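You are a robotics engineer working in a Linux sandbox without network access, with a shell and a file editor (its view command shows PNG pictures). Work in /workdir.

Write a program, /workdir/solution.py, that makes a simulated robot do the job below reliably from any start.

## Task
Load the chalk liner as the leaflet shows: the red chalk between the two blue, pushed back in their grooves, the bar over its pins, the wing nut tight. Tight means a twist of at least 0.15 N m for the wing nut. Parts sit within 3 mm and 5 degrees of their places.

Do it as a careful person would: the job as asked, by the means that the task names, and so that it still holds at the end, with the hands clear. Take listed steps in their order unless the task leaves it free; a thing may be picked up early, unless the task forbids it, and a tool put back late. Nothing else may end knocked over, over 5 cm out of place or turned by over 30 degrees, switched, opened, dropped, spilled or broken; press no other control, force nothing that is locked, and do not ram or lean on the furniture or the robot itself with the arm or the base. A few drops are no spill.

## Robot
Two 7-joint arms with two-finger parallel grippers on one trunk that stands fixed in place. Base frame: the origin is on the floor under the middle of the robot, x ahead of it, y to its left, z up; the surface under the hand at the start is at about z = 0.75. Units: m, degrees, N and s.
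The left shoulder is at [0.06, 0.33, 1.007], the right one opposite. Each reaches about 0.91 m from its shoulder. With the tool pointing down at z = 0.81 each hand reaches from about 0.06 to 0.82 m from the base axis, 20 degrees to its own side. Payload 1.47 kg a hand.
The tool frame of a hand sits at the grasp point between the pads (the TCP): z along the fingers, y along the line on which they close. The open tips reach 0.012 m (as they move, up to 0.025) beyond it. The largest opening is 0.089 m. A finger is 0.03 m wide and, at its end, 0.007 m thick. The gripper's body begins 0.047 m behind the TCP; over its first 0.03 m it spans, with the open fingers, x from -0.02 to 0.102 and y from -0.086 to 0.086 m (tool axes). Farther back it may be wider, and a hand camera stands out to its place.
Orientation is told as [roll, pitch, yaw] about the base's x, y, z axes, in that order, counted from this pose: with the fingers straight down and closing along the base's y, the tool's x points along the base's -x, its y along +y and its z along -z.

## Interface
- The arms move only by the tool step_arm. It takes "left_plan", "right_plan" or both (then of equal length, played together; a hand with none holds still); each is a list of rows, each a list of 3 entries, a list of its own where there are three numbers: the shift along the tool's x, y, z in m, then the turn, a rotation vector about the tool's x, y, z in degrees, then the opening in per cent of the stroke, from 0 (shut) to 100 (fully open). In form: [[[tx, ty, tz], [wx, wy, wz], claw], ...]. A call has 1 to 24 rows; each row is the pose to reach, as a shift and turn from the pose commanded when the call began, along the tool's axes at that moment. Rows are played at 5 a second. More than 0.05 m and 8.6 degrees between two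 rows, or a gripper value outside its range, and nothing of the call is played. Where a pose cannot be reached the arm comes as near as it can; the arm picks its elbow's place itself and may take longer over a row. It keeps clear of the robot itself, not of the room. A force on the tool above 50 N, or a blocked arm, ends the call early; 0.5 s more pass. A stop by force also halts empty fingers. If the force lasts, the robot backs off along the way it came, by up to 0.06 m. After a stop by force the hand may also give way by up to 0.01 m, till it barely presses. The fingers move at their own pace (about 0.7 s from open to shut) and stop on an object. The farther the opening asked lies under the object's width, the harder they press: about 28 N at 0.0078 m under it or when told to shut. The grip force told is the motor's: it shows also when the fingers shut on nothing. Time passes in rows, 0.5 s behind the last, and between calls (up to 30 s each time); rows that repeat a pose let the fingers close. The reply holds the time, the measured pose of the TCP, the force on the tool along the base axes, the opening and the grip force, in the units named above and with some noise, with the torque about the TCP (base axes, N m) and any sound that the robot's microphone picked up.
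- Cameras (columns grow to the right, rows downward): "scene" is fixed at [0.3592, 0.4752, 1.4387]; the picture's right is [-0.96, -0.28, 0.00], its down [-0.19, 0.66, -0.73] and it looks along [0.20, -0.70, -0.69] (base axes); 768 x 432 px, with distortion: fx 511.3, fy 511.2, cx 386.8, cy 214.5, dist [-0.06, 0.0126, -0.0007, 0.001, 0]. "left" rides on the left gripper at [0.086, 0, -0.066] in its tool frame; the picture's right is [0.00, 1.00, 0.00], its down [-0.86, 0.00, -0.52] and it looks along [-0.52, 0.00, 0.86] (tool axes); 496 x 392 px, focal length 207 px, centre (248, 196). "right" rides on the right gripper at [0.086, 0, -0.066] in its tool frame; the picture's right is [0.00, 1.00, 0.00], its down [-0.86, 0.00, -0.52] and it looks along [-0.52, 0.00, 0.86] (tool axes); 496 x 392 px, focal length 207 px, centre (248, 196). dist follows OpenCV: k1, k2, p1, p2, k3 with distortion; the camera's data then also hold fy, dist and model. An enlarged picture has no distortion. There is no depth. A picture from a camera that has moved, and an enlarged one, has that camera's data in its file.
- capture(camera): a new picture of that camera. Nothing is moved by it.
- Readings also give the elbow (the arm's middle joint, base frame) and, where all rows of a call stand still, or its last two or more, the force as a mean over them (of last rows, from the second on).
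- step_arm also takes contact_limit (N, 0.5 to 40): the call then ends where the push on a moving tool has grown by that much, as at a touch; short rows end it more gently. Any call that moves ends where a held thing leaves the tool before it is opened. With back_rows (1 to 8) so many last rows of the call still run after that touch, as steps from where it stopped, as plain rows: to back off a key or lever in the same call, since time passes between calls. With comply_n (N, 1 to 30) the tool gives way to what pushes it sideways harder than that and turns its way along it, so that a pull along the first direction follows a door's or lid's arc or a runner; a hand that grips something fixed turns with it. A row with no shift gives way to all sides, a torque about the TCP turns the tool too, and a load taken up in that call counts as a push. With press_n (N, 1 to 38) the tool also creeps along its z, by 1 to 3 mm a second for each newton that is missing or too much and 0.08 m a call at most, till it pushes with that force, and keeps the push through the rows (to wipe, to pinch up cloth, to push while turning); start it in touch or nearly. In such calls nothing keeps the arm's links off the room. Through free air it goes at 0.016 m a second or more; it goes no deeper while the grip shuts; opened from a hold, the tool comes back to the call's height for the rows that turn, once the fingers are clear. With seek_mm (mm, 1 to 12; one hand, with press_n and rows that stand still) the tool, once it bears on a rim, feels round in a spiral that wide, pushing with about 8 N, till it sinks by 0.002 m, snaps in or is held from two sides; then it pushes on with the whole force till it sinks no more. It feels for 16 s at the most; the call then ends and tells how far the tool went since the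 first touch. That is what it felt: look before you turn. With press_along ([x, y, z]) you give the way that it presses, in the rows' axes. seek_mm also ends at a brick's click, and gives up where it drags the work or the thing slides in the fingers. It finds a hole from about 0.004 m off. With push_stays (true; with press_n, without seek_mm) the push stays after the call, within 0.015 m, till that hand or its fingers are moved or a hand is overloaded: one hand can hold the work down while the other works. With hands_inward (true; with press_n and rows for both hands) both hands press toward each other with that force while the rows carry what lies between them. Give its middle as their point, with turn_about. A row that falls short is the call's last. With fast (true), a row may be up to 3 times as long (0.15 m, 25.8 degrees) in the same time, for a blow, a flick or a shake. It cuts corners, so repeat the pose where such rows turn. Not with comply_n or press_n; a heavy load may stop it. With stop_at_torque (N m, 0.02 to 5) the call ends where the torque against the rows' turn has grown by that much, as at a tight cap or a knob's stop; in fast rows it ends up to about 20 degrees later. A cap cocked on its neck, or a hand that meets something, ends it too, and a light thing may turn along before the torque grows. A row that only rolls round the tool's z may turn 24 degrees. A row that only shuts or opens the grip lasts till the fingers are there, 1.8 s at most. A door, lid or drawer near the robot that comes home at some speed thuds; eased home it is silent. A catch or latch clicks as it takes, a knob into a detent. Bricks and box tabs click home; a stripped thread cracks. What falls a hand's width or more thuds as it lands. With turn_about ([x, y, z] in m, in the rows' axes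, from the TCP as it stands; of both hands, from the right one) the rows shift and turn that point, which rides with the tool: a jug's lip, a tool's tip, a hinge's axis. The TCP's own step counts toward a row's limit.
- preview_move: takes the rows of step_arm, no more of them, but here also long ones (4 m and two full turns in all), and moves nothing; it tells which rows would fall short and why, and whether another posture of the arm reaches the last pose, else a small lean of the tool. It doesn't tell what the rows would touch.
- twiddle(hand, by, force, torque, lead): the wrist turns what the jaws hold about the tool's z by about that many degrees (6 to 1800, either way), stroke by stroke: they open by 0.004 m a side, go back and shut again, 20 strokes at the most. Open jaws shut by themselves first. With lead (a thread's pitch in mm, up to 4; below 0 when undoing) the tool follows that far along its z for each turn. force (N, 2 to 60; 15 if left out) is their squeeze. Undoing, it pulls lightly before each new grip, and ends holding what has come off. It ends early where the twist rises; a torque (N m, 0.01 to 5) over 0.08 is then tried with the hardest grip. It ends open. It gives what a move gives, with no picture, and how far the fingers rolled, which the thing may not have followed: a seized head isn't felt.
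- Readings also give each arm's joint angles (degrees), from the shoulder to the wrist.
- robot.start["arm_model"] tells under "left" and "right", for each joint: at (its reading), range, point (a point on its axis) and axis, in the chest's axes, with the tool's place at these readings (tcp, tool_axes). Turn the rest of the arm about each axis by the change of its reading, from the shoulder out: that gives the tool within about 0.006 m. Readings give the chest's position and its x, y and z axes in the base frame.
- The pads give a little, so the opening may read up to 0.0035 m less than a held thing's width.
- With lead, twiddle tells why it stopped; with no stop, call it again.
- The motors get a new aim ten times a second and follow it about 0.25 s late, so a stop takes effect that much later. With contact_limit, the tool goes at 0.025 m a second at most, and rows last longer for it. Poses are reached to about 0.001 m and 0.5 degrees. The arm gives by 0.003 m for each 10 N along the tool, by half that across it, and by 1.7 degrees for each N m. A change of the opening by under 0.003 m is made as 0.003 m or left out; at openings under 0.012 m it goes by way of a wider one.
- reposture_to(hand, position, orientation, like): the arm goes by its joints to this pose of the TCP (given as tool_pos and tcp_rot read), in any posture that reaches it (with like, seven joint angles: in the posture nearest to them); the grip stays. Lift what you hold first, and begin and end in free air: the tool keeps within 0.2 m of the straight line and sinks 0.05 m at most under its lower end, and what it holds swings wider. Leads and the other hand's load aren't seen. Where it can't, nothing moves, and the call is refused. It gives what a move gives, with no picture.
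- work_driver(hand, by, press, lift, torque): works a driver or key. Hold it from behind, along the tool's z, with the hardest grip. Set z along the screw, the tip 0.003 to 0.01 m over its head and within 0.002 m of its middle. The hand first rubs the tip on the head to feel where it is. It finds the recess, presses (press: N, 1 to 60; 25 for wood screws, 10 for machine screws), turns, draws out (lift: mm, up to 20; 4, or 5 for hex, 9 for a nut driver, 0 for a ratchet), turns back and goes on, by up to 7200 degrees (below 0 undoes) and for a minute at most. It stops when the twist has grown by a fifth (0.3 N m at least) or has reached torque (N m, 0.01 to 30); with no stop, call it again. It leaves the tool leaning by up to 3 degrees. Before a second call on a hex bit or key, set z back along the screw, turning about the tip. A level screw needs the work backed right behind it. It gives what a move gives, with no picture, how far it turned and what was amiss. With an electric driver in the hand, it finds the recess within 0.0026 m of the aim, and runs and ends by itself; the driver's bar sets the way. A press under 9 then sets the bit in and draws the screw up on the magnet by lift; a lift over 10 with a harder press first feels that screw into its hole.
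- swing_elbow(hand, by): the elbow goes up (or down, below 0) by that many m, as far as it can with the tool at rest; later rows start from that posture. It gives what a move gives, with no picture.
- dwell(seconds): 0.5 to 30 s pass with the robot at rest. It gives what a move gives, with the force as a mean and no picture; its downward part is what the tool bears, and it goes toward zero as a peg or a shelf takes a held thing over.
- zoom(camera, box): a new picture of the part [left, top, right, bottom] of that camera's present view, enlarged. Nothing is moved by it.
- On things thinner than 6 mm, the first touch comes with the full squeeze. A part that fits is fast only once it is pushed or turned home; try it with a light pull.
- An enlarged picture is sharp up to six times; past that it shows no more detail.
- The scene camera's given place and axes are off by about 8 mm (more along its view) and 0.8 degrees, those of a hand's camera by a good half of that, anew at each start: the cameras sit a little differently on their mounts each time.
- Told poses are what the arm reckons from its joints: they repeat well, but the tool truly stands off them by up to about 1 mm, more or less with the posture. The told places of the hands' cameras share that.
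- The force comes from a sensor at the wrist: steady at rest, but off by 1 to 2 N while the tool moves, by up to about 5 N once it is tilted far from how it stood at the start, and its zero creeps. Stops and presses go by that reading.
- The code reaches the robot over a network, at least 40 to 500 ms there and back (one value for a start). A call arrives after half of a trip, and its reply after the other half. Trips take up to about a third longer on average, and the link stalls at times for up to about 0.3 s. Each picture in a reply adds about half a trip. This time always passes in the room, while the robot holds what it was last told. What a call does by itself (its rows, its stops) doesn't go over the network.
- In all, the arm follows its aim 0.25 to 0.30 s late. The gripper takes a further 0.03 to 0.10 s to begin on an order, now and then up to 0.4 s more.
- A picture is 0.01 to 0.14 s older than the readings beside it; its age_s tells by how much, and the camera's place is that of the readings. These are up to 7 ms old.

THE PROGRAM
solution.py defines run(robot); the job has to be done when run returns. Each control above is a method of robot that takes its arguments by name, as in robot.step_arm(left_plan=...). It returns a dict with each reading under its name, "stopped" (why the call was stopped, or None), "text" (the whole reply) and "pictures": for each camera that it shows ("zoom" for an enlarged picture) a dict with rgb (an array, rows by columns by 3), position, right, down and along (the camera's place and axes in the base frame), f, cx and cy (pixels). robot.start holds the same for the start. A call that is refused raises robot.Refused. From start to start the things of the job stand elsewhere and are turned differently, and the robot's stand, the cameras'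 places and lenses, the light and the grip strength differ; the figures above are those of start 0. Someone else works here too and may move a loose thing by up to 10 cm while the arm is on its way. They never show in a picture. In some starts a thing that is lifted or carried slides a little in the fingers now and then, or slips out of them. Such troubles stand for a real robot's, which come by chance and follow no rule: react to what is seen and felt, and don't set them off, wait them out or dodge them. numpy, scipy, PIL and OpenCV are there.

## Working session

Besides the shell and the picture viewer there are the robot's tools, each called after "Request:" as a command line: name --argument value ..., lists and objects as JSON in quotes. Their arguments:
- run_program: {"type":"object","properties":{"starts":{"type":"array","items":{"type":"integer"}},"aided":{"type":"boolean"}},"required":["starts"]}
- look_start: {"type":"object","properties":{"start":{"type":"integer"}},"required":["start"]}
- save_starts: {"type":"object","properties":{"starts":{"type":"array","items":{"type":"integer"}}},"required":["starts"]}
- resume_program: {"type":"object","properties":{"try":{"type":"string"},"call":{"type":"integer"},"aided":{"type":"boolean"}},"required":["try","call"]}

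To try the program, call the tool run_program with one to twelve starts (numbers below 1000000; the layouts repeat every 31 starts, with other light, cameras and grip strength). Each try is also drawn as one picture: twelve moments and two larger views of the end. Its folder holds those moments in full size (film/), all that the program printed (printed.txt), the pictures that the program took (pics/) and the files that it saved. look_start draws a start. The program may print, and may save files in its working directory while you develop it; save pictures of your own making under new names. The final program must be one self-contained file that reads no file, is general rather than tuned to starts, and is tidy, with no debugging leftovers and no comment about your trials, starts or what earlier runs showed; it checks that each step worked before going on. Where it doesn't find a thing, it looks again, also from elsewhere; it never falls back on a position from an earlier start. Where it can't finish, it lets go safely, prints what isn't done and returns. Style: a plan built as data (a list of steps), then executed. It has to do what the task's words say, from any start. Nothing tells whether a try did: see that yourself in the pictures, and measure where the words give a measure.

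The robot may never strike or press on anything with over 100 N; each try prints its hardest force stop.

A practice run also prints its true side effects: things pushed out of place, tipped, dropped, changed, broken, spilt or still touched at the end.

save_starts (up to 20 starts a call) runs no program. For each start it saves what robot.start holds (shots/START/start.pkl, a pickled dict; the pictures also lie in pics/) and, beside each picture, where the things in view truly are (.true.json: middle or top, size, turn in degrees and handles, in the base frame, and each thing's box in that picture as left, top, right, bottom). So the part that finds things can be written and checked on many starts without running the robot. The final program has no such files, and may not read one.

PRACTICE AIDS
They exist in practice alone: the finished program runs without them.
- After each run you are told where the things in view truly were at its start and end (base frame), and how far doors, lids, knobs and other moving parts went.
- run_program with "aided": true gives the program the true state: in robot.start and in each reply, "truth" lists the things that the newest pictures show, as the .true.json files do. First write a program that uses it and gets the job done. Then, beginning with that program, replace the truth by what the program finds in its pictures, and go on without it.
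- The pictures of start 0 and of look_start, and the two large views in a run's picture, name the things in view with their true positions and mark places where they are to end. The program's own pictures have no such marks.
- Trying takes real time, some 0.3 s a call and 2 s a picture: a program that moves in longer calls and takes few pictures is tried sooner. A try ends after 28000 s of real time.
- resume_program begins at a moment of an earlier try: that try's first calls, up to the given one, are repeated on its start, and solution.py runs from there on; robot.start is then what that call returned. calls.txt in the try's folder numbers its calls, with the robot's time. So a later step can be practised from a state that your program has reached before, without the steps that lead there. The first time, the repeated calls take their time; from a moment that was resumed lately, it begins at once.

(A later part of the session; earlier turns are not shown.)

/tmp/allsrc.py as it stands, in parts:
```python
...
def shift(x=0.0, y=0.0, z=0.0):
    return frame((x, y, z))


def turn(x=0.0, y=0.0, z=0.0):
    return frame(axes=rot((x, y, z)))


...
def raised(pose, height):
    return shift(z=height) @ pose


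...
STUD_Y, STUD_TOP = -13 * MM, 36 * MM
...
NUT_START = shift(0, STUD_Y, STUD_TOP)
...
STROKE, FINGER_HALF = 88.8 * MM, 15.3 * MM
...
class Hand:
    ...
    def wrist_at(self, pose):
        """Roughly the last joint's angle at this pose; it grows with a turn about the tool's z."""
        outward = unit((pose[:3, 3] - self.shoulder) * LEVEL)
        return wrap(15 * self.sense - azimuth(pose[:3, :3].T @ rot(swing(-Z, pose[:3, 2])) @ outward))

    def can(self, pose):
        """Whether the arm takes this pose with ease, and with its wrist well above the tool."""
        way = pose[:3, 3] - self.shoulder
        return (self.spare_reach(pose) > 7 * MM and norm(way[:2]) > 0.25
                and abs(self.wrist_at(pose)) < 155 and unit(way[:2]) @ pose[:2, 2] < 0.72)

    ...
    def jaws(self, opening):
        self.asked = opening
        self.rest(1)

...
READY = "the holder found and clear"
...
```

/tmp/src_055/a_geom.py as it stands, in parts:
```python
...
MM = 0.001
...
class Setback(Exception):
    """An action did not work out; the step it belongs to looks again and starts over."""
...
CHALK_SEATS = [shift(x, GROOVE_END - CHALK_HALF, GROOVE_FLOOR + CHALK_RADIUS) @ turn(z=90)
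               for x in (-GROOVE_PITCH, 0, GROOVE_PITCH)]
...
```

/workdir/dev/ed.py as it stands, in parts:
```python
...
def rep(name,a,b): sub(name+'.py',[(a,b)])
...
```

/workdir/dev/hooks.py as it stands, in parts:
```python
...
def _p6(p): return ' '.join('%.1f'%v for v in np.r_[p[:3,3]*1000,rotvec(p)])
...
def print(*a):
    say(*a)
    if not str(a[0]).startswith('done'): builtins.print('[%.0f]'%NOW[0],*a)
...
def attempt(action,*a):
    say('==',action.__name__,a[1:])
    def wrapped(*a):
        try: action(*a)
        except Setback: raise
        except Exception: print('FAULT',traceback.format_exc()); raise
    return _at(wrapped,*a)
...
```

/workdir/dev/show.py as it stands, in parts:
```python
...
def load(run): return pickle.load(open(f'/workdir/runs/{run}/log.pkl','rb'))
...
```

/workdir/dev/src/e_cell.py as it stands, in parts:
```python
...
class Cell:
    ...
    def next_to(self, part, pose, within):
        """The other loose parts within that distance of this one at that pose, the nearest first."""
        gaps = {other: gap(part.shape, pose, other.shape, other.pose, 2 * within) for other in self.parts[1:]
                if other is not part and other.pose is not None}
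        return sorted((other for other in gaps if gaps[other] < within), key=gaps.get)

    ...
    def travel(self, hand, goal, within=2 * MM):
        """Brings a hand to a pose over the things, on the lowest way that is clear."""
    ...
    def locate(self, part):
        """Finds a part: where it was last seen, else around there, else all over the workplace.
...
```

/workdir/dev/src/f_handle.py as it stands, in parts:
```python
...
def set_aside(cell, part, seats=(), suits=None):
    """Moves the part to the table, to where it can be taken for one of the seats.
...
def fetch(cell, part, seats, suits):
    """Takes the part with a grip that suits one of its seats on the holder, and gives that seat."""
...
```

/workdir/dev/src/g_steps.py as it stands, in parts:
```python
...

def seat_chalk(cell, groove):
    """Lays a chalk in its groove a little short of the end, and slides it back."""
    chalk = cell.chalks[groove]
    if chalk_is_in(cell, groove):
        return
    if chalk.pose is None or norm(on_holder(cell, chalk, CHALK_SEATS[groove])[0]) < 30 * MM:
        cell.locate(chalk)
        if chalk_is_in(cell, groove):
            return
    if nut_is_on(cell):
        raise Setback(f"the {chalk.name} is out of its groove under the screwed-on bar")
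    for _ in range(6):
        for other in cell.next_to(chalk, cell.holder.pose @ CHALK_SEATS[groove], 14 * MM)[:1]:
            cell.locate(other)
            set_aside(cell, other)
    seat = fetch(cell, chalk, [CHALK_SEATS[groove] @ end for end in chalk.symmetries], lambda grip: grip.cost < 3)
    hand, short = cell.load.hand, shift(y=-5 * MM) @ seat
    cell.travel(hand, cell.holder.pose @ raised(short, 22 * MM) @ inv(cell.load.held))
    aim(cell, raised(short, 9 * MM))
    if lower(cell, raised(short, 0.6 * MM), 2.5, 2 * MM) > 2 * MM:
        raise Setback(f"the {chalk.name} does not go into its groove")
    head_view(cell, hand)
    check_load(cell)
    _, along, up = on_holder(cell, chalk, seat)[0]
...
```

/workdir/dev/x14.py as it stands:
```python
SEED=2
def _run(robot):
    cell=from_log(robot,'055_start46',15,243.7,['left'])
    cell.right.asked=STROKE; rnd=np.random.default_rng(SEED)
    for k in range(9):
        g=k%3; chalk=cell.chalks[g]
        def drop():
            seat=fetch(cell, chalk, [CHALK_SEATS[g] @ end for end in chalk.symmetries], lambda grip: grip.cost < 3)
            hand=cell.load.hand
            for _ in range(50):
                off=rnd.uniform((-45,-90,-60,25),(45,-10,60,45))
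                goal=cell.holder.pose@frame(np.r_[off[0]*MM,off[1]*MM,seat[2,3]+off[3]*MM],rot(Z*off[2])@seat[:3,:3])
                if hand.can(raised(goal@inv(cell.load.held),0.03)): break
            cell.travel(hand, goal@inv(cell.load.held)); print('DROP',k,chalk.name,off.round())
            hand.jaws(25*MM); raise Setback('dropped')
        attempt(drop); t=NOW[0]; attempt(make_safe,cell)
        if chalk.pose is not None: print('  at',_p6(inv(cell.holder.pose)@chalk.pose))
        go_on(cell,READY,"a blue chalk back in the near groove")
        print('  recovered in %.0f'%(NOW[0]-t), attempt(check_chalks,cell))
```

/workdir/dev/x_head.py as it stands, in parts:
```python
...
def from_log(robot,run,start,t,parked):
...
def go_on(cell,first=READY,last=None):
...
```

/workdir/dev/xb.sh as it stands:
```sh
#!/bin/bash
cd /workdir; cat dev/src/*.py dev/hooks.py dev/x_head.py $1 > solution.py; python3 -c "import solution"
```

```bash
cd /workdir; cat dev/src/d_parts.py dev/x_head.py dev/hooks.py dev/ed.py
```

```text
# ---------------------------------------------------------------------------------- parts

# A way to hold a part: a point between the pads and the closing line in the part's frame, the width
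# there, by how much less the jaws are asked to open, how far the fingertips may reach beyond that
# point (mm), how poor a hold it is, by how much the part may shift in it (slacks for a fit), by how
# much the jaws may lean against the line, and how far the point may be from the pads' middle (mm).
Hold = namedtuple("Hold", "point line width squeeze depths cost shifts leans asides",
                  defaults=(0, ((3, 1.5, 2, 1.5, 3, 1.5), (9, 1.5, 6, 3, 20, 3)),
                            (0, 5, -5, 10, -10), (0, 6, -6, 10.5, -10.5, 12, -12)))
GOOD_FIT = 0.45     # the share of a shape's edges that a picture has to bear out


class Part:
    """A loose thing: its shape, the ways to hold it, and where it was last seen.

    ups are the directions in its frame that point up when it rests; feet are the points under
    which it is borne.  A fit has to score good; unless it scores sure, the part may lie aslant.
    """
    shape, holds, symmetries, ups, feet = None, (), (np.eye(4),), (Z,), None
    good, sure = GOOD_FIT, 0.52
    steepest = 0.48     # the sine of the steepest closing line by which it can be taken

    def __init__(self, name, colour=None):
        self.name, self.colour, self.pose = name, colour, None

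    @property
    def place(self):
        return apply(self.pose, self.shape.middle)

    def tidy(self, pose, up=Z):
        """Of the poses that look alike, the one that is most nearly right side up."""
        return pose

    def put(self, pose, level):
        """The pose lowered or raised till the part rests on what is under it."""
        return raised(pose, level(apply(pose, self.feet)) - self.bottom(pose))

    def bottom(self, pose):
        return apply(pose, self.shape.points)[:, 2].min()

    def rests(self, pose, level):
        """The poses next to this one in which the part would rest, the nearest first."""
        ups = np.unique([(same[:3, :3] @ up).round(6) for up, same in product(self.ups, self.symmetries)], axis=0)
        ups = sorted(ups @ pose[:3, :3].T, key=lambda up: -up[2])
        middle = apply(pose, self.shape.middle)
        return [self.put(frame(middle, rot(swing(up, Z))) @ frame(-middle) @ pose, level)
                for up in ups if up is ups[0] or angle_between(up, ups[0]) < 25]

    def shown(self, views, pose, others):
        """Whether the pictures show the part's colour where it should be."""
        return True

    def slide(self, views, pose, others):
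        """How far the part lies along its x from this pose, where its edges alone would not tell."""
        return 0.0

    def tumbles(self, view, pose):
        """Poses near this one in which the part may have been caught at an angle as it fell."""
        return []

    def blobs(self, views, level, sizes):
        """Middle and direction of the patches of the part's colour, the likeliest in size first."""
        found = []
        for view in views:
            mask = cv2.GaussianBlur(self.colour(view.rgb), (0, 0), view.f / 300) > 0.4
            mask = cv2.morphologyEx(mask.astype(np.uint8), cv2.MORPH_CLOSE, np.ones((3, 3), np.uint8),
                                    iterations=round(view.f / 200))
            _, labels, stats, _ = cv2.connectedComponentsWithStats(mask)
            for label in np.nonzero(stats[1:, cv2.CC_STAT_AREA] > 15)[0] + 1:
                pixels = np.argwhere(labels == label)[:, ::-1]
                pixels = pixels[::1 + len(pixels) // 2000]
                points = view.on_level(pixels, level(None) + 7 * MM)
                points = view.on_level(pixels, level(points[::1 + len(points) // 30], 75) + 7 * MM)
                axes = np.linalg.eigh(np.cov(points[:, :2].T))[1][:, ::-1]
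                low, high = np.percentile(points[:, :2] @ axes, (1, 99), axis=0)
                misfit = np.abs(np.log((high - low + MM) / sizes)).sum()
                if misfit < 1.8 and norm(points[0] - view.eye) < 0.5:
                    found.append((misfit, np.r_[axes @ (low + high) / 2, points[0, 2]], azimuth(axes[:, 0])))
        return [blob[1:] for blob in sorted(found, key=lambda blob: blob[0])]

    def outlines(self, views, level, heights, yaws, colour=None):
        """Poses at which the part's outline, seen from above, matches edges (next to that colour)."""
        pitch, poses = 1.5 * MM, []
        flat = self.shape.at[:, 2] > self.face - 0.9 * MM
        flat &= (self.shape.at[:, 2] < self.face + 0.2 * MM) & (np.abs(self.shape.along[:, 2]) < 0.1)
        marks, along = self.shape.at[flat] - self.shape.middle, self.shape.along[flat]
        size = int(norm(marks[:, :2], axis=1).max() / pitch) + 4

        def draw(yaw):
            cells = np.rint(apply(turn(z=yaw), marks)[:, :2] / pitch).astype(int) + size
            twice = 2 * (np.arctan2(along[:, 1], along[:, 0]) + np.radians(yaw))
            patterns = np.zeros((2, 2 * size + 1, 2 * size + 1), np.float32)
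            for pattern, wave in zip(patterns, (np.cos(twice), np.sin(twice))):
                np.add.at(pattern, tuple(cells.T), wave / len(marks))
            return patterns

        for view, height in product(views, heights):
            height += level(None) + self.face - self.shape.low[2]
            rim = view.on_level(box((0, view.rgb.shape[1]), (0, view.rgb.shape[0]), (0,))[:, :2], height)
            low, high = (np.clip(end, view.eye - 0.27, view.eye + 0.27)[:2] for end in (rim.min(0), rim.max(0)))
            image, known = view.from_above(view.rgb, low, ((high - low) / pitch).astype(int) + 1, pitch, height)
            if colour:
                known &= cv2.dilate(cv2.erode(colour(image), np.ones((7, 7))), np.ones((17, 17))) > 0.5
            layers = edge_directions(image, known)
            for score, x, y, yaw in best_matches(layers, draw, yaws, low, pitch, 2):
                pose = shift(x, y, height - self.face) @ turn(z=yaw) @ shift(*-self.shape.middle[:2])
                poses.append((score, pose))
        return [pose for _, pose in sorted(poses, key=lambda entry: -entry[0])]


class Chalk(Part):
    shape, symmetries = CHALK, (np.eye(4), turn(z=180))
    feet = np.arange(-30, 31, 3)[:, None] * X * MM
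    holds = [Hold(x * MM * X, Y, 2 * CHALK_RADIUS, 5.5 * MM, (6.5, 3.2), cost)
             for x, cost in ((28, 0), (-28, 0), (35.5, 0.3), (-35.5, 0.3), (0, 0))]

    def tidy(self, pose, up=Z):
        side = unit(np.cross(up, pose[:3, 0]))
        return frame(pose[:3, 3], np.c_[pose[:3, 0], side, np.cross(pose[:3, 0], side)])

    def shown(self, views, pose, others):
        """All along its middle or one side, as the light may wash out the rest."""
        lines = (apply(pose, box(range(-37, 38, 2), (side,), (0,)) * MM) for side in (0, 3.5, -3.5))
        shades = (np.vstack([view.colours(line, others) for view in views]) for line in lines)
        return any(len(rgb) > 8 and np.mean(self.colour(rgb) > 0.3) > 0.9 for rgb in shades)

    def slide(self, views, pose, others):
        """The long sides match wherever along them it lies, so this goes by where its colour ends."""
        line, slides = apply(pose, np.arange(-70, 71)[:, None] * X * MM), np.arange(-26, 27) * MM
        misses = 0.2 * np.abs(slides) / MM
        for view in views:
            seen = line[view.sees(line, others)]
            coloured = self.colour(view.colours(seen)) > 0.3
            behind, eye = apply(inv(pose), seen + 12 * MM * unit(seen - view.eye)), apply(inv(pose), view.eye)
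            misses += [(CHALK.hides(eye - X * slide, behind - X * slide) != coloured).sum() for slide in slides]
        return slides[misses.argmin()] if misses.min() < 10 * len(views) else 0.0

    def guesses(self, views, level):
        for middle, yaw in self.blobs(views, level, np.array([80, 11]) * MM):
            yield [self.put(frame(middle) @ turn(z=yaw), level)]


class Bar(Part):
    shape, face, good, sure, steepest = BAR, BAR_HALF[2], 0.55, 0.66, 0.7
    feet = box(np.arange(-40, 41, 5), (-19.5, 19.5), (0,)) * MM
    holds = [Hold(x * MM * X, Y, 2 * BAR_HALF[1], 8 * MM, (6.5, 2.2, 1.4), cost)
             for x, cost in ((0, 0), (20, 1.5), (-20, 1.5), (42, 2), (-42, 2))]

    def tidy(self, pose, up=Z):
        return pose if pose[:3, 2] @ up > 0 else pose @ turn(y=180)

    @staticmethod
    def is_brown(view, pose, others, share):
        """Whether at least that share of the bar's face is in sight, and brown."""
        face = apply(pose, box(range(-42, 43, 6), (-15, -6, 2), (4,)) * MM)
        rgb = view.colours(face, others)
        return len(rgb) > share * len(face) and np.mean(brown(rgb) > 0.3) > 0.75

    def shown(self, views, pose, others):
        """Its face has to be brown, and each hole that is in sight has to stand out from it."""
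        view = max(views, key=lambda view: view.detail(pose[:3, 3]))
        for x in (-35, 0, 35):
            hole, rim = (np.log(view.colours(apply(pose, ring(x, 9.5, 4, radius) * MM), others).sum(axis=1) + 30)
                         for radius in (1.8, 5.5))
            if min(len(hole), len(rim)) > 18 and np.percentile(np.abs(hole - np.median(rim)), 85) < 0.06:
                return False
        return any(self.is_brown(view, pose, others, 0.25) for view in views)

    def guesses(self, views, level):
        for pose in self.outlines(views, level, np.array([-12, 0, 8, 18, 28]) * MM, range(0, 180, 3), brown):
            if any(self.is_brown(view, pose, (), 0.6) for view in views):
                yield [pose, pose @ turn(z=180)]

    def tumbles(self, view, pose):
        return [pose @ turn(x=roll, y=pitch) @ turn(z=yaw)
                for roll, pitch, yaw in product((0, 16, -16, 32, -32), (0, 16, -16), (0, 180))]


class Nut(Part):
    """It stands on its foot, lies on the tops of its wings, or lies on its hub, rolled to some degree."""
    shape, symmetries, feet = NUT, (np.eye(4), turn(z=180)), np.array([(0, 0, 4.5 * MM)])
    ups = [Z, rot(X * -30)[:, 1], *(rot(Z * roll)[:, 1] for roll in (0, 16, -16, 24, -24))]
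    pinch = Hold(np.array([0, 0, 13.5]) * MM, Y, 2.8 * MM, 2.8 * MM, (3.2,), 0, ((0, 1, 4, 1, 0, 1),))
    loosely = ((3, 1.5, 2, 3, 3, 3), (5, 1.5, 5, 17, 20, 10))
    tips = Hold(WING_TIP[2] * Z, X, 2 * WING_TIP[0], 7 * MM, (7, 5.2, 3.7), 1, loosely, (0,))
    ends = Hold(NUT.middle, Z, NUT.high[2], 7 * MM, (5.4, 4.2), 1.5, loosely, (0, 5, -5), (0,))
    holds = [pinch, tips, ends]

    def bottom(self, pose):
        """A wing's tip does not count: it may hang over an edge."""
        return apply(pose, NUT.points[np.abs(NUT.points[:, 0]) < 12 * MM])[:, 2].min()

    def shown(self, views, pose, others):
        """Only the round hub counts: the flat wings may glare."""
        hub = apply(pose, box((-3.5, 0, 3.5), (-3.5, 0, 3.5), (2, 4.5, 7)) * MM)
        rgb = np.vstack([view.colours(hub, others) for view in views])
        return not len(rgb) or np.mean(self.colour(rgb) > 0.2) > 0.25

    def guesses(self, views, level):
        rests = [turn(z=yaw) @ turn(*swing(up, Z))
                 for up in self.ups[:5] for yaw in range(0, 360 if up[1] else 180, 30)]
        for middle, _ in self.blobs(views, level, np.array([27, 15]) * MM):
            yield [self.put(frame(middle) @ rest @ frame(-NUT.middle), level) for rest in rests]

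    def tumbles(self, view, pose):
        """Those in which its silhouette best covers its colour; from afar all look alike."""
        middle = apply(pose, NUT.middle)
        if view.detail(middle) < 1.5 / MM:
            return []
        centre, cell = view.project(middle), MM * view.f / norm(middle - view.eye)
        grid = np.stack(np.meshgrid(*[np.arange(-32, 33)] * 2), axis=-1)
        patch, found = 2 * self.colour(view.sample(view.rgb, centre + grid * cell)) - 1, []
        for axes in Rotation.from_quat(np.random.default_rng(0).normal(size=(3000, 4))).as_matrix():
            pose, silhouette = frame(middle, axes) @ frame(-NUT.middle), np.zeros((45, 45), np.float32)
            for corners in NUT.corners:
                outline = 16 * ((view.project(apply(pose, corners)) - centre) / cell + 22)
                cv2.fillConvexPoly(silhouette, cv2.convexHull(outline.astype(np.int32)), 1, shift=4)
            _, cover, _, at = cv2.minMaxLoc(cv2.matchTemplate(patch, silhouette, cv2.TM_CCORR))
            found.append((cover, frame(view.pose[:3, :2] @ (np.array(at) - 10) * MM) @ pose))
        return [pose for _, pose in sorted(found, key=lambda entry: -entry[0])[:24]]


class Holder(Part):
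    shape, face = HOLDER, HOLDER_TOP
    feet = box((-40, 40), (-60, 0), (0,)) * MM
    holds = [Hold(np.array([0, 38, 8]) * MM, X, 23.5 * MM, 8 * MM, (5,))]

    def guesses(self, views, level):
        for pose in self.outlines(views, level, (MAT_TOP, -BOARD_THICKNESS / 2), range(0, 360, 3)):
            yield [self.put(pose, level)]

def restore(robot,run):
    s=pickle.load(open(f'/workdir/runs/{run}/state.pkl','rb')); now=dict(robot.start)
    class R:
        start={**s['start'],**{k:v for k,v in now.items() if k!='pictures'}}
        def __getattr__(self,n): return getattr(robot,n)
    cell=Cell(R()); cell.board=s['board']
    for h,m in zip(cell.hands,s['mounts']): h.mount=m
    for p,q in zip(cell.parts,s['parts']): p.pose=q
    cell.parked={h for h in cell.hands if h.side in s['parked']}
    return cell
def snap(cell,hand,part,tag='',m=12*MM):
    v=hand.close_up(around(part.shape,part.pose,m))
    f=fit([v],part.shape,part.pose,(4,4,4,15,15,15),(),part.colour)
    say('snap #%d'%v.n,tag,'%.2f'%f.score,_p6(f.pose),'up',f.pose[2,:3].round(2),'w %.1f'%(hand.opening*1000),'sq',hand.squeeze,'F',hand.force,'z %.1f'%(hand.place[2]*1000)); return f
def refit(cell,hand,part,tag=''):
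    f=snap(cell,hand,part,tag); part.pose=cell.nut.put(f.pose,partial(cell.level,part)); return f
def from_log(robot,run,start,t,parked):
    L=pickle.load(open(f'/workdir/runs/{run}/log.pkl','rb')); now=dict(robot.start); s0=pickle.load(open(f'/workdir/shots/{start}/start.pkl','rb'))
    class R:
        start={**s0,**{k:v for k,v in now.items() if k!='pictures'}}
        def __getattr__(self,n): return getattr(robot,n)
    cell=Cell(R()); e=[e for e in L if e['t']>=t][0]; cell.board=e['board']
    for h in cell.hands: h.mount=[e for e in L if e['side']==h.side][-1]['mount'] if sum(e['side']==h.side for e in L)>4 else h.mount
    for p,q in zip(cell.parts,e['parts']): p.pose=q
    cell.parked={h for h in cell.hands if h.side in parked}
    return cell
def slides(cell,hand,tag):
    H=cell.holder.pose; v=hand.close_up(apply(H, box((-58, 58), (-108, 30), (5, 32)) * MM)); out=[]
    h=fit([v],HOLDER,H,(3,3,2,2,2,3),[(BAR,H@BAR_SEAT)]).pose
    for k,c in enumerate(cell.chalks):
        p=H@CHALK_SEATS[k]; others=[(BAR,H@BAR_SEAT)]
        f=fit([v],CHALK,p@shift(c.slide([v],p,others)),RESTING,others,c.colour); out.append('%6.1f'%((inv(p)@f.pose)[0,3]*1000))
    say('SL #%d'%v.n,tag,*out,'holder',_p6(inv(H)@h),'tcp',(hand.place*1000).round(1),'F',hand.force,'M',hand.moment)
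def go_on(cell,first=READY,last=None):
    names=[s.name for s in PLAN]; setbacks,number=Counter(),names.index(first)
    while number<len(PLAN):
        step=PLAN[number]
        if attempt(step.action,cell,*step.arguments):
            print('done:',step.name); number+=1
            if step.name==last: return
            continue
        setbacks[step.name]+=1; attempt(make_safe,cell)
        if setbacks[step.name]>step.setbacks: print('NOT DONE',names[number:]); return
        number=names.index(step.resume or step.name)


# ======== development hooks ========
import pickle, time, traceback
LOG=[]; NOW=[0.0]; TRUTH=[None]; CELL=[None]
def _p6(p): return ' '.join('%.1f'%v for v in np.r_[p[:3,3]*1000,rotvec(p)])
import builtins
def say(*a):
    with open('trace.txt','a') as f: builtins.print('[%6.1f]'%NOW[0],*a,file=f)
def print(*a):
    say(*a)
    if not str(a[0]).startswith('done'): builtins.print('[%.0f]'%NOW[0],*a)
_read=Hand.read
def read(self,reply):
    _read(self,reply); self.moment=np.array(reply[self.side+'_moment']); NOW[0]=reply.get('time',NOW[0])
    for l in reply.get('text','').split('\n'):
        if l.startswith(self.side+' hand') and ('reach' in l or 'short' in l): say('SHORT',l[:200],self.joints)
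        if l.startswith('sound') or 'microphone' in l: say('SOUND',l[:200])
    if self.stopped: say('STOP',self.side,self.stopped[:110],'at',(self.place*1000).round(1),'F',self.force,'M',self.moment)
Hand.read=read
_view=Hand._view
def view_(self,pic):
    v=_view(self,pic); v.n=len(LOG)
    c=CELL[0]
    LOG.append(dict(t=NOW[0],side=self.side,mount=self.mount,w=self.opening,pic={**{k:pic[k] for k in pic if k!='rgb'},'jpg':cv2.imencode('.jpg',pic['rgb'],[1,96])[1]},fits=[],
        board=c.board,parts=[p.pose for p in c.parts]))
    return v
Hand._view=view_
_cinit=Cell.__init__
def cinit(self,robot): _cinit(self,robot); CELL[0]=self
Cell.__init__=cinit
_NAMES={id(HOLDER):'HOLDER',id(CHALK):'CHALK',id(BAR):'BAR',id(NUT):'NUT',id(MAT):'MAT'}
_fit=fit
def fit(views,shape,pose,slack,*a,**k):
    f=_fit(views,shape,pose,slack,*a,**k)
    if len(views)==1 and hasattr(views[0],'n'): LOG[views[0].n]['fits'].append((_NAMES[id(shape)],pose,tuple(slack),f.pose,f.score,f.count))
    return f
_st=Cell.still_there
def st(self,part,view,*a):
    old=part.pose; n0=len(LOG[view.n]['fits']); r=_st(self,part,view,*a); fs=max(LOG[view.n]['fits'][n0:],key=lambda f:f[4])
    say('  see',part.name,'#%d'%view.n,r,'score %.2f n %d'%fs[4:6],'moved',((part.pose-old)[:3,3]*1000).round(1),'at',_p6(part.pose)); return r
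Cell.still_there=st
_cf=Cell.confirm
def cf(self,part):
    r=_cf(self,part); say('  confirm',part.name,'#%d'%(len(LOG)-1),r,'best %.2f'%max([f[4] for f in LOG[-1]['fits']] or [0]),_p6(part.pose)); return r
Cell.confirm=cf
_cl=check_load
def check_load(cell):
    _cl(cell); say('  held #%d'%(len(LOG)-1),_p6(cell.load.held),'score',['%.2f'%f[4] for f in LOG[-1]['fits'][-2:]],'w %.1f'%(cell.load.hand.opening*1000),np.round(cell.load.hand.joints))
_pick=straddle
def straddle(cell,part,hand,grip):
    say('pick',part.name,hand.side,'cost %.2f'%grip.cost,'w %.1f'%(grip.hold.width*1000),'tool',(grip.tool[:3,3]*1000).round(1),'z',grip.tool[:3,2].round(2),'x',grip.tool[:3,0].round(2),'held',_p6(grip.held),np.round(hand.joints)); return _pick(cell,part,hand,grip)
_pd=put_down
def put_down(cell,goal):
    t=goal@inv(cell.load.held); say('put_down',_p6(goal),'tool z',t[:3,2].round(2),'x',t[:3,0].round(2),'wrist_at %.0f'%cell.load.hand.wrist_at(t)); _pd(cell,goal)
_dr=scoop
def scoop(cell,part): say('scoop',part.name); return _dr(cell,part)
_rk=rake
def rake(cell,part):
    r=_rk(cell,part); say("rake",part.name,r); return r
_oh=on_holder
def on_holder(cell,part,seat):
    r=_oh(cell,part,seat)
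    if norm(r[0])<0.03: say('  on_holder',part.name,(r[0]*1000).round(2),'%.1f'%r[1])
    return r
_lo=lower
def lower(*a):
    r=_lo(*a); say('  lower ended %.1f above'%(r*1000)); return r
_pb=push_back
def push_back(cell,chalk,seat,short): say('push_back',chalk.name,short); _pb(cell,chalk,seat,short)
_spin=Hand.spin
def spin(self,angle,*a,**k):
    w,z=self.wrist,self.place.copy(); r=_spin(self,angle,*a,**k)
    say('  spin %.0f'%angle,{n:v for n,v in k.items() if n!='turn_about'},'wrist %.0f -> %.0f'%(w,self.wrist),'moved',((self.place-z)*1000).round(2),'z %.1f'%(self.place[2]*1000),'F',self.force,'M',self.moment,'w %.1f'%(self.opening*1000)); return r
Hand.spin=spin
_rp=Hand.reposture
def rp(self,goal): q=self.joints; _rp(self,goal); say('  reposture',self.side,q,'->',self.joints)
Hand.reposture=rp
_os=on_stud
def on_stud(cell,hand):
    r=_os(cell,hand); fs=LOG[-1]['fits'][-1]; say('  on_stud #%d'%(len(LOG)-1),r,'score %.2f n %d'%fs[4:6],_p6(inv(cell.holder.pose@NUT_SEAT)@fs[3]),'h %.2f'%(inv(cell.holder.pose@NUT_SEAT)@cell.nut.pose*1000)[2,3],'holder',_p6(cell.holder.pose)); return r
_hv=head_view
def head_view(cell,hand):
    old=cell.holder.pose; v=_hv(cell,hand); fs=LOG[-1]['fits'][-1]
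    say('  see holder #%d'%v.n,'score %.2f n %d'%fs[4:6],'moved',((cell.holder.pose-old)[:3,3]*1000).round(1),'at',_p6(cell.holder.pose)); return v
_play=Hand.play
def play(self,rows,**k):
    r=_play(self,rows,**k)
    if CELL[0] and CELL[0].load and CELL[0].load.part is CELL[0].nut and norm(rows[-1][0])<0.002 and norm(rows[-1][1])<0.01: say('    play',(rows[-1][0]*1000).round(2),'z %.1f'%(self.place[2]*1000),'F',self.force)
    return r
Hand.play=play
_ease=Hand.ease
def ease(self): _ease(self); say('    ease z %.1f'%(self.place[2]*1000),'F',self.force,'M',self.moment)
Hand.ease=ease
_at=attempt
def attempt(action,*a):
    say('==',action.__name__,a[1:])
    def wrapped(*a):
        try: action(*a)
        except Setback: raise
        except Exception: print('FAULT',traceback.format_exc()); raise
    return _at(wrapped,*a)
_run=run
def run(robot):
    np.set_printoptions(suppress=True,linewidth=200)
    try: _run(robot)
    except Exception: traceback.print_exc(); print(traceback.format_exc())
    finally: pickle.dump(LOG,open('log.pkl','wb'))

def sub(path,pairs):
    p='/workdir/dev/src/'+path if '/' not in path else path; s=open(p).read()
    for a,b in pairs:
        assert s.count(a)==1,(path,s.count(a),a)
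        s=s.replace(a,b)
    open(p,'w').write(s)
def between(path,a,b,new):
    p='/workdir/dev/src/'+path if '/' not in path else path; s=open(p).read(); i=s.index(a); j=s.index(b,i) if b else len(s)
    open(p,'w').write(s[:i]+new+s[j:])
def rep(name,a,b): sub(name+'.py',[(a,b)])
def btw(name,a,b,new): between(name+'.py',a,b,new)
```

```bash
cd /workdir; cat > /tmp/e.py <<'EOF'
import sys; sys.path.insert(0,'dev')
from ed import *
rep('g_steps','''    for _ in range(6):
        for other in cell.next_to(chalk, cell.holder.pose @ CHALK_SEATS[groove], 14 * MM)[:1]:
            cell.locate(other)
            set_aside(cell, other)
''','''    clear_groove(cell, chalk, cell.holder.pose @ CHALK_SEATS[groove])
''')
rep('g_steps','''def seat_chalk(cell, groove):
''','''def clear_groove(cell, chalk, seat):
    """Takes away what lies in a chalk's groove or across it."""
    for _ in range(6):
        strays = cell.next_to(chalk, seat, 14 * MM)
        if not strays:
            return
        cell.locate(strays[0])
        if strays[0] in cell.next_to(chalk, seat, 14 * MM):
            set_aside(cell, strays[0])
    raise Setback(f"the groove of the {chalk.name} is not clear")


def seat_chalk(cell, groove):
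''')
EOF
python3 /tmp/e.py; dev/xb.sh dev/x14.py; cat dev/src/a_geom.py | sed -n 150,294p
```

```text
                    continue
                a, b = hull.points[np.delete(hull.simplices[face], k)]
                count = max(1, round(norm(b - a) / spacing))
                for t in (np.arange(count) + 0.5) / count:
                    yield np.r_[a + (b - a) * t, unit(b - a), one, other, one @ other < 0.8]

    def distance(self, points, enough=MM):
        """A lower bound on each point's distance from the shape, up to enough; negative inside."""
        least = np.full(len(points), enough)
        for (low, high), p in zip(self.boxes, self.planes):
            near = ((points > low - enough) & (points < high + enough)).all(axis=1)
            least[near] = np.minimum(least[near], (points[near] @ p[:, :3].T + p[:, 3]).max(axis=1))
        return least

    def height(self, points):
        """The shape's top over or under each point; minus infinity beside it."""
        tops = []
        for p in self.planes:
            beyond = points[:, :2] @ p[:, :2].T + p[:, 3]
            up = p[:, 2] > 1e-6
            top = (-beyond[:, up] / p[up, 2]).min(axis=1)
            tops.append(np.where((beyond + top[:, None] * p[:, 2]).max(axis=1) < 1e-6, top, -np.inf))
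        return np.max(tops, axis=0)

    def hides(self, eye, points):
        """Which of the points lie behind the shape as seen from eye."""
        hidden = np.zeros(len(points), bool)
        rays = points - eye
        for (low, high), p in zip(self.boxes, self.planes):
            near = norm(np.cross(unit(rays), (low + high) / 2 - eye), axis=1) < norm(high - low) / 2
            start = p[:, :3] @ eye + p[:, 3] + 0.1 * MM
            rate = rays[near] @ p[:, :3].T
            t = -start / np.where(np.abs(rate) < 1e-12, 1e-12, rate)
            enters = np.where(rate < 0, t, 0.0).max(axis=1)
            hidden[near] |= enters < np.where(rate >= 0, t, 1.0).min(axis=1).clip(max=1.0)
        return hidden

    def edges_seen(self, eye):
        """Indices of the edge points that face eye, and which of them lie on an outline."""
        one = ((eye - self.at) * self.one).sum(axis=1) > 0
        other = ((eye - self.at) * self.other).sum(axis=1) > 0
        index = np.nonzero((one != other) | (self.sharp & one))[0]
        index = index[~self.hides(eye, self.at[index])]
        return index, (one != other)[index]


def gap(shape, pose, other, other_pose, enough=15 * MM):
    """The room between two shapes, as far as it is less than enough."""
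    room = enough
    apart = norm(apply(pose, shape.middle) - apply(other_pose, other.middle))
    if apart > (norm(shape.high - shape.low) + norm(other.high - other.low)) / 2 + enough:
        return room
    for one, two, between in ((shape, other, inv(other_pose) @ pose), (other, shape, inv(pose) @ other_pose)):
        points = apply(between, np.r_[one.at, one.points])
        points = points[((points > two.low - enough) & (points < two.high + enough)).all(axis=1)]
        if len(points):
            room = min(room, two.distance(points, enough).min())
    return room


# The board's frame: the middle of the mat on the board's top, x toward the rim and the leaflet.
BOARD_THICKNESS = 12 * MM
MAT_HALF, MAT_TOP = np.array([65, 120]) * MM, 1 * MM
MAT = Shape([box((-65, 65), (-120, 120), (0.4, 1))], spacing=6)
BOARD = Shape(
    [box((-90, 130), (-275, 265), (-12, 0)), box((122, 130), (-275, 265), (0, 16)),
     box((-65, 65), (-120, 120), (0, 1))]
    + [box((-68, 68), (y - 4, y + 4), (0, 8)) for y in (-235, -185)]
    + [box((x + side * 6, x + side * 8.5), (y - 4, y + 4), (8, 12))
       for x, y, side in product((-44, 1, 46), (-235, -185), (-1, 1))]
    + [box((x - 4, x + 4), (162, 228), (0, 8)) for x in (-40, 30)], spacing=8)
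SURROUNDINGS = Shape(
    [box((-900, 900), (-900, 900), (-100, -12)),
     [(x, y, z) for x, z in ((135, -12), (330, 255), (330, -12)) for y in (-290, 290)]], spacing=500)

# The holder's frame: under the middle of its head's rear edge, y along the handle.
HOLDER_TOP, GROOVE_FLOOR, GROOVE_END, GROOVE_PITCH = 16 * MM, 10 * MM, -22 * MM, 35 * MM
STUD_Y, STUD_TOP = -13 * MM, 36 * MM
HEAD = rounded(mirrored([(48.5, -68.4), (48.5, -1.6)]), 16.1, 1.6)
HOLDER = Shape(
    [HEAD.clip(max=(99, 99, 10)), HEAD.clip(min=(-99, -22, 10)), box((-48, 48), (-5.1, -0.3), (15, 20))]
    + [HEAD.clip((left, -99, 10), (right, -22, 99))
       for left, right in ((-99, -40.3), (-29.7, -5.3), (5.3, 29.7), (40.3, 99))]
    + [rounded(mirrored(outline), 16, 2.8) for outline in (
        [(47.5, -2.8), (13.8, 6.4)], [(11, 0), (8.5, 41)], [(8.5, 41), (11.7, 93), (10.2, 99), (4, 103.3)])]
    + [lathe(x, -13, (2.5, 15), (2.5, 31.3), (1.6, 32.3)) for x in (-35, 35)]
    + [lathe(0, -13, (3, 15), (3, 35.1), (2.1, 36.1))],
    holes=[(0, 92.8, 16.1, 2.8)])

# A chalk's frame: its middle, x along it.
CHALK_HALF, CHALK_RADIUS = 40 * MM, 5 * MM
CHALK = Shape([lathe(0, 0, (4.4, -40), (5, -39.3), (5, 39.3), (4.4, 40))[:, ::-1]])

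# The bar's frame: its middle, x along it, the holes toward +y.
BAR_HALF, BAR_HOLES_Y = np.array([50, 22.5, 4]) * MM, 9.5 * MM
BAR = Shape([box((-50, 50), (-22.5, 22.5), (-4, 4))],
            holes=[(x, 9.5, 4, radius) for x, radius in ((-35, 3.1), (0, 3.6), (35, 3.1))])

# The nut's frame: the middle of its foot, z along its bore, x from wing to wing.
WING_TIP = np.array([17.4, 0, 10.5]) * MM
WING = [(5.2, 1.8), (11.3, 3.3), (17.4, 10.3), (16.8, 15.6), (15.2, 17.3), (11.6, 17.3), (4.6, 8.6)]
NUT = Shape([lathe(0, 0, (6.5, 0), (5.2, 9))]
            + [[(side * r, y, z) for r, z in WING for y in (-1.4, 1.4)] for side in (-1, 1)],
            spacing=1.0, holes=[(0, 0, 9, 3.2), (0, 0, 0, -3.2)])

# Where the parts belong, in the holder's frame.
CHALK_SEATS = [shift(x, GROOVE_END - CHALK_HALF, GROOVE_FLOOR + CHALK_RADIUS) @ turn(z=90)
               for x in (-GROOVE_PITCH, 0, GROOVE_PITCH)]
BAR_SEAT = shift(0, STUD_Y - BAR_HOLES_Y, GROOVE_FLOOR + 2 * CHALK_RADIUS + BAR_HALF[2])
NUT_SEAT = shift(0, STUD_Y, BAR_SEAT[2, 3] + BAR_HALF[2])
NUT_START = shift(0, STUD_Y, STUD_TOP)

# The gripper, in the tool's frame.
STROKE, FINGER_HALF = 88.8 * MM, 15.3 * MM
GIVE = 0.55 * MM    # by how much the arm and its drives give along the tool for each newton
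GRIPPER = Shape([box((-20, 102), (-86, 86), (-77, -47)), box((-30, 118), (-60, 60), (-110, -66)),
                 box((-50, 50), (-50, 50), (-290, -110))], spacing=15)
CAMERA = frame((0.0865, 0, -0.0664), rot((0, -31.14, 0)) @ rot((0, 0, 90)))


def tip_reach(opening):
    """How far the fingertips stand beyond the TCP; they swing on an arc as they open."""
    return float(np.interp(opening, np.array([0, 10, 20, 35, 50, 70, 89]) * MM,
                           np.array([24.2, 24.8, 24.9, 24.3, 22.7, 18.5, 13]) * MM))


@lru_cache(maxsize=None)
def fingers(opening):
    """The fingers and their links at an opening in whole mm."""
    half, tip = FINGER_HALF / MM, tip_reach(opening * MM) / MM
    return Shape([box((-width, width), side * (opening / 2 + np.array([inner, outer])), (tip - back, tip - front))
                  for side in (-1, 1)
                  for width, inner, outer, front, back in ((half, 0, 7, 0, 62), (half, 0, 13, 17, 62),
                                                           (18, 0, 20, 40, 72), (18, -4, 34, 55, 85))], spacing=3)


def fingers_at(opening):
    return fingers(round(opening / MM))


def under_fingertips(opening):
    """The space just beyond the two fingertips."""
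    half, tip = FINGER_HALF / MM, tip_reach(opening) / MM
    return Shape([box((-half, half), side * (opening / 2 / MM + np.array([0, 7])), (tip, tip + 25))
                  for side in (-1, 1)], spacing=3)
```

Request:
resume_program --try "055_start46" --call 145 --aided true

```text
start 46: the program ran to its end; ended at 1240 s after 884 calls; force stops 0; side effects: none; picture: runs/059_start46/film.png
truly, at the start (base frame, m): blue chalk middle [0.676, -0.185, 0.775], turned -90.0 degrees; red chalk middle [0.631, -0.185, 0.775], turned -90.0 degrees; blue chalk middle [0.721, -0.185, 0.775], turned -90.0 degrees; clamp bar middle [0.67, 0.22, 0.774], turned 180.0 degrees; wing nut middle [0.765, 0.22, 0.771], turned -90.0 degrees; cleaning drawer middle [0.463, -0.7, 0.637], slid to 0.0 (shut 0.0, open 0.27)
truly, at the end (base frame, m): blue chalk middle [0.644, -0.032, 0.778], turned -89.0 degrees; red chalk middle [0.679, -0.032, 0.778], turned 91.0 degrees; blue chalk middle [0.714, -0.031, 0.778], turned 91.0 degrees; clamp bar middle [0.67, 0.22, 0.774], turned -180.0 degrees; wing nut middle [0.765, 0.22, 0.771], turned -90.0 degrees; liner holder middle [0.678, 0.048, 0.781], turned -179.0 degrees; liner parts board middle [0.695, 0.02, 0.764], turned -90.0 degrees; liner leaflet middle [0.924, 0.032, 0.883], turned -88.0 degrees; stationery drawer middle [0.464, 0.1, 0.637], slid to 0.0 (shut 0.0, open 0.27); index card middle [0.76, 0.42, 0.751], turned -87.0 degrees; white-clipped folder middle [0.845, -0.445, 0.763], turned -98.0 degrees; document envelope middle [1.094, -0.184, 0.935], turned -88.0 degrees; manila folder middle [0.829, -0.458, 0.757], turned -97.0 degrees; white-clipped folder cover middle [0.839,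 -0.458, 0.766], turned to -0.0 degrees (shut 0.0, open 182.0)
truly, parts that move: cleaning drawer slides from 0 (shut) to 270 (open) mm: 0 at the start, 0 to 0 on the way, 0 at the end; stationery drawer slides from 0 (shut) to 270 (open) mm: 0 at the start, 0 to 0 on the way, 0 at the end; white-clipped folder cover turns from 0 (shut) to 182 (open) degrees: -0 at the start, -0 to -0 on the way, -0 at the end; manila folder cover turns from 0 (shut) to 182 (open) degrees: -0 at the start, -0 to -0 on the way, -0 at the end
[260] DROP 0 blue chalk [-21. -66.  38.  27.]
[262]   setback: dropped
[266]   at -30.6 -76.1 15.4 16.3 -10.3 115.1
[327]   recovered in 61 True
[344] DROP 1 red chalk [  9. -32. -37.  26.]
[345]   setback: dropped
[349]   at 8.1 -32.7 21.1 -0.1 0.1 -127.5
[396]   recovered in 46 True
[415] DROP 2 blue chalk [-20. -37.   7.  28.]
[416]   setback: dropped
[419]   at -19.4 -39.4 20.9 0.2 0.2 -82.2
[558]   setback: the red chalk had to make room for the blue chalk
[680]   recovered in 259 True
[695] DROP 3 blue chalk [ -6. -36.  -9.  38.]
[696]   setback: dropped
[701]   at -24.1 -46.5 21.0 -0.1 0.0 95.9
[754]   recovered in 53 True
[772] DROP 4 red chalk [-14. -49.  47.  41.]
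[773]   setback: dropped
[778]   at -19.4 -75.9 16.8 22.7 -9.8 132.1
[804]   setback: the red chalk is no longer where it was
[868]   recovered in 90 True
[888] DROP 5 blue chalk [-16. -16.  -3.  39.]
[889]   setback: dropped
[892]   at -26.6 -15.7 25.1 4.7 4.8 -89.4
[946]   recovered in 52 True
[963] DROP 6 blue chalk [-35. -82. -36.  43.]
[964]   setback: dropped
[969]   at -30.0 -90.9 13.5 5.8 -12.3 48.7
[996]   setback: the blue chalk has moved
[1048]   recovered in 79 True
[1067] DROP 7 red chalk [  1. -43.  43.  34.]
[1068]   setback: dropped
[1073]   at -14.0 -52.9 20.9 0.2 -0.3 112.0
[1125]   recovered in 52 True
[1141] DROP 8 blue chalk [ 17. -63.   3.  29.]
[1143]   setback: dropped
[1152]   at 16.6 -74.8 20.9 0.1 -0.1 92.0
[1175]   setback: there is no room beside the blue chalk
[1240]   recovered in 92 True
```

```bash
cd /workdir; cp -r dev/src /tmp/src_059; cat dev/x12.py; echo ----; cat dev/x13.py; grep -n "==" runs/055_start46/trace.txt | head -30; sed -n 140,200p runs/055_start46/calls.txt | cut -c1-100
```

```text
def _run(robot):
    cell=from_log(robot,'053_start36',5,914,['left'])
    cell.right.asked=STROKE
    cell.park(cell.right)
    prepare(cell,'left')
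    go_on(cell,READY)
----
SEED=1
def _run(robot):
    cell=from_log(robot,'055_start46',15,243.7,['left'])
    cell.right.asked=STROKE; rnd=np.random.default_rng(SEED)
    for h in cell.hands: h.balance=np.ones(3)
    for k in range(9):
        def drop():
            fetch(cell, cell.bar, [raised(BAR_SEAT, 4 * MM)], lambda grip: grip.cost < 1.5)
            hand=cell.load.hand; off=rnd.uniform((-40,-25,-25),(40,30,25))
            goal=cell.holder.pose@shift(off[0]*MM,off[1]*MM)@raised(BAR_SEAT,28*MM)@turn(z=off[2])
            cell.travel(hand, goal@inv(cell.load.held)); print('DROP',k,off.round())
            hand.jaws(STROKE); raise Setback('dropped')
        attempt(drop); t=NOW[0]; attempt(make_safe,cell)
        if cell.bar.pose is not None: print('  bar at',_p6(inv(cell.holder.pose)@cell.bar.pose))
        go_on(cell,READY,"a blue chalk back in the near groove")
        if cell.bar.pose is not None and bar_is_on(cell): print('  seated by luck'); set_aside(cell,cell.bar)
        print('  recovered in %.0f'%(NOW[0]-t), _p6(inv(cell.holder.pose)@cell.bar.pose) if cell.bar.pose is not None else None)
1:[   0.0] == find_board ()
3:[   0.0] == prepare ('left',)
10:[  40.8] == prepare ('right',)
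17:[ 105.6] == ready_holder ()
20:[ 116.9] == seat_chalk (2,)
39:[ 158.2] == seat_chalk (1,)
60:[ 204.9] == seat_chalk (0,)
79:[ 243.6] == seat_bar ()
96:[ 283.2] == check_chalks ()
110:[ 287.9] == start_nut ()
124:[ 315.9] == check_chalks ()
138:[ 323.0] == run_nut_down ()
206:[ 483.6] == check_chalks ()
220:[ 488.6] == tighten ()
256:[ 585.2] == check_all ()
279:[ 595.4] == hands_clear ()
140 236.3 s zoom
141 238.1 s step_arm
142 239.2 s step_arm
143 240.8 s step_arm
144 242.3 s step_arm
145 243.6 s step_arm
146 243.8 s zoom
147 245.3 s step_arm
148 246.5 s step_arm
149 249.6 s step_arm
150 252.2 s step_arm
151 252.4 s zoom
152 255.5 s step_arm
153 256.4 s step_arm
154 256.6 s zoom
155 258.8 s step_arm
156 259.7 s step_arm
157 261.5 s step_arm
158 261.7 s zoom
159 263.5 s step_arm
160 265.1 s step_arm
161 265.3 s zoom
162 266.7 s step_arm
163 269.8 s step_arm
164 270.0 s zoom
165 270.4 s zoom
166 271.8 s step_arm
167 272.0 s zoom
168 272.4 s zoom
169 273.6 s step_arm
170 274.5 s step_arm
171 277.6 s step_arm
172 278.7 s step_arm
173 280.2 s step_arm
174 283.2 s step_arm
175 283.4 s zoom
176 284.7 s step_arm
177 284.9 s zoom
178 286.2 s step_arm
179 286.5 s zoom
180 287.9 s step_arm
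181 288.1 s zoom
182 291.3 s step_arm
183 291.5 s zoom
184 294.3 s step_arm
185 295.2 s step_arm
186 295.4 s zoom
187 297.6 s step_arm
188 298.5 s step_arm
189 299.5 s step_arm
190 301.2 s step_arm
191 301.4 s zoom
192 302.7 s step_arm
193 304.3 s step_arm
194 304.5 s zoom
195 305.6 s step_arm
196 311.0 s step_arm
197 311.2 s zoom
198 311.6 s zoom
199 312.9 s step_arm
200 313.8 s step_arm
```

```bash
cd /workdir; cat > dev/x15.py <<'EOF'
SEED=3
def _run(robot):
    cell=from_log(robot,'055_start46',15,288,['left'])
    cell.right.asked=STROKE; rnd=np.random.default_rng(SEED)
    for k in range(10):
        t=NOW[0]
        def take():
            fetch(cell, cell.nut, [NUT_START @ turn(z=yaw) for yaw in range(0, 360, 30)], square_pinch)
        for tries in range(8):
            if attempt(take): break
            attempt(make_safe,cell); go_on(cell,READY,"the chalks still right back")
        else: print('GAVE UP'); return
        print('  taken after %.0f'%(NOW[0]-t))
        def drop():
            hand=cell.load.hand
            for _ in range(80):
                off=rnd.uniform((-50,-95,0,4),(50,25,360,22))
                goal=cell.holder.pose@shift(off[0]*MM,off[1]*MM,STUD_TOP+off[3]*MM)@turn(z=off[2])
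                if hand.can(raised(goal@inv(cell.load.held),0.03)) and abs(hand.wrist_at(goal@inv(cell.load.held)))<140: break
            cell.travel(hand, goal@inv(cell.load.held)); print('DROP',k,off.round())
            hand.jaws(25*MM); raise Setback('dropped')
        attempt(drop); t=NOW[0]; attempt(make_safe,cell)
        if cell.nut.pose is not None: print('  at',_p6(inv(cell.holder.pose)@cell.nut.pose))
        go_on(cell,READY,"the chalks still right back")
        print('  cleared in %.0f'%(NOW[0]-t))
    go_on(cell,READY)
EOF
dev/xb.sh dev/x15.py
```

```text
(no output)
```

Request:
resume_program --try "055_start46" --call 180 --aided true

```text
start 46: the program ran to its end; ended at 1210 s after 501 calls; force stops 0; side effects: none; picture: runs/060_start46/film.png
truly, at the start (base frame, m): blue chalk middle [0.676, -0.185, 0.775], turned -90.0 degrees; red chalk middle [0.631, -0.185, 0.775], turned -90.0 degrees; blue chalk middle [0.721, -0.185, 0.775], turned -90.0 degrees; clamp bar middle [0.67, 0.22, 0.774], turned 180.0 degrees; wing nut middle [0.765, 0.22, 0.771], turned -90.0 degrees; cleaning drawer middle [0.463, -0.7, 0.637], slid to 0.0 (shut 0.0, open 0.27)
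truly, at the end (base frame, m): blue chalk middle [0.64, -0.037, 0.778], turned 91.0 degrees; red chalk middle [0.674, -0.037, 0.778], turned 90.0 degrees; blue chalk middle [0.709, -0.037, 0.778], turned 90.0 degrees; clamp bar middle [0.514, 0.084, 0.754], turned 180.0 degrees; wing nut middle [0.706, 0.043, 0.769], turned -94.0 degrees; liner holder middle [0.675, 0.043, 0.781], turned 180.0 degrees; liner parts board middle [0.695, 0.02, 0.764], turned -90.0 degrees; liner leaflet middle [0.924, 0.032, 0.883], turned -88.0 degrees; stationery drawer middle [0.464, 0.1, 0.637], slid to 0.0 (shut 0.0, open 0.27); index card middle [0.76, 0.42, 0.751], turned -87.0 degrees; card box middle [1.118, 0.1, 0.792], turned -87.0 degrees
truly, parts that move: cleaning drawer slides from 0 (shut) to 270 (open) mm: 0 at the start, 0 to 0 on the way, 0 at the end; stationery drawer slides from 0 (shut) to 270 (open) mm: 0 at the start, 0 to 0 on the way, 0 at the end; white-clipped folder cover turns from 0 (shut) to 182 (open) degrees: -0 at the start, -0 to -0 on the way, -0 at the end
d can take it
[1034]   setback: the wing nut lies where no hand can take it
[1044]   setback: the wing nut lies where no hand can take it
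[1055]   setback: the wing nut lies where no hand can take it
[1064]   setback: the wing nut lies where no hand can take it
[1074]   setback: the wing nut lies where no hand can take it
[1074] NOT DONE ['the holder found and clear', 'a blue chalk back in the far groove', 'the red chalk back in the middle groove', 'a blue chalk back in the near groove', 'the bar over its pins', 'the chalks still right back', 'the wing nut on its thread', 'the chalks not shaken out', 'the wing nut run down', 'the chalks right back before they are clamped', 'the wing nut tight', 'every part seen in its place', 'the hands clear']
[1083]   setback: the wing nut lies where no hand can take it
[1093]   setback: the wing nut lies where no hand can take it
[1104]   setback: the wing nut lies where no hand can take it
[1113]   setback: the wing nut lies where no hand can take it
[1123]   setback: the wing nut lies where no hand can take it
[1132]   setback: the wing nut lies where no hand can take it
[1143]   setback: the wing nut lies where no hand can take it
[1143] NOT DONE ['the holder found and clear', 'a blue chalk back in the far groove', 'the red chalk back in the middle groove', 'a blue chalk back in the near groove', 'the bar over its pins', 'the chalks still right back', 'the wing nut on its thread', 'the chalks not shaken out', 'the wing nut run down', 'the chalks right back before they are clamped', 'the wing nut tight', 'every part seen in its place', 'the hands clear']
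[1150]   setback: the wing nut lies where no hand can take it
[1160]   setback: the wing nut lies where no hand can take it
[1169]   setback: the wing nut lies where no hand can take it
[1179]   setback: the wing nut lies where no hand can take it
[1189]   setback: the wing nut lies where no hand can take it
[1199]   setback: the wing nut lies where no hand can take it
[1210]   setback: the wing nut lies where no hand can take it
[1210] NOT DONE ['the holder found and clear', 'a blue chalk back in the far groove', 'the red chalk back in the middle groove', 'a blue chalk back in the near groove', 'the bar over its pins', 'the chalks still right back', 'the wing nut on its thread', 'the chalks not shaken out', 'the wing nut run down', 'the chalks right back before they are clamped', 'the wing nut tight', 'every part seen in its place', 'the hands clear']
[1210] GAVE UP
```

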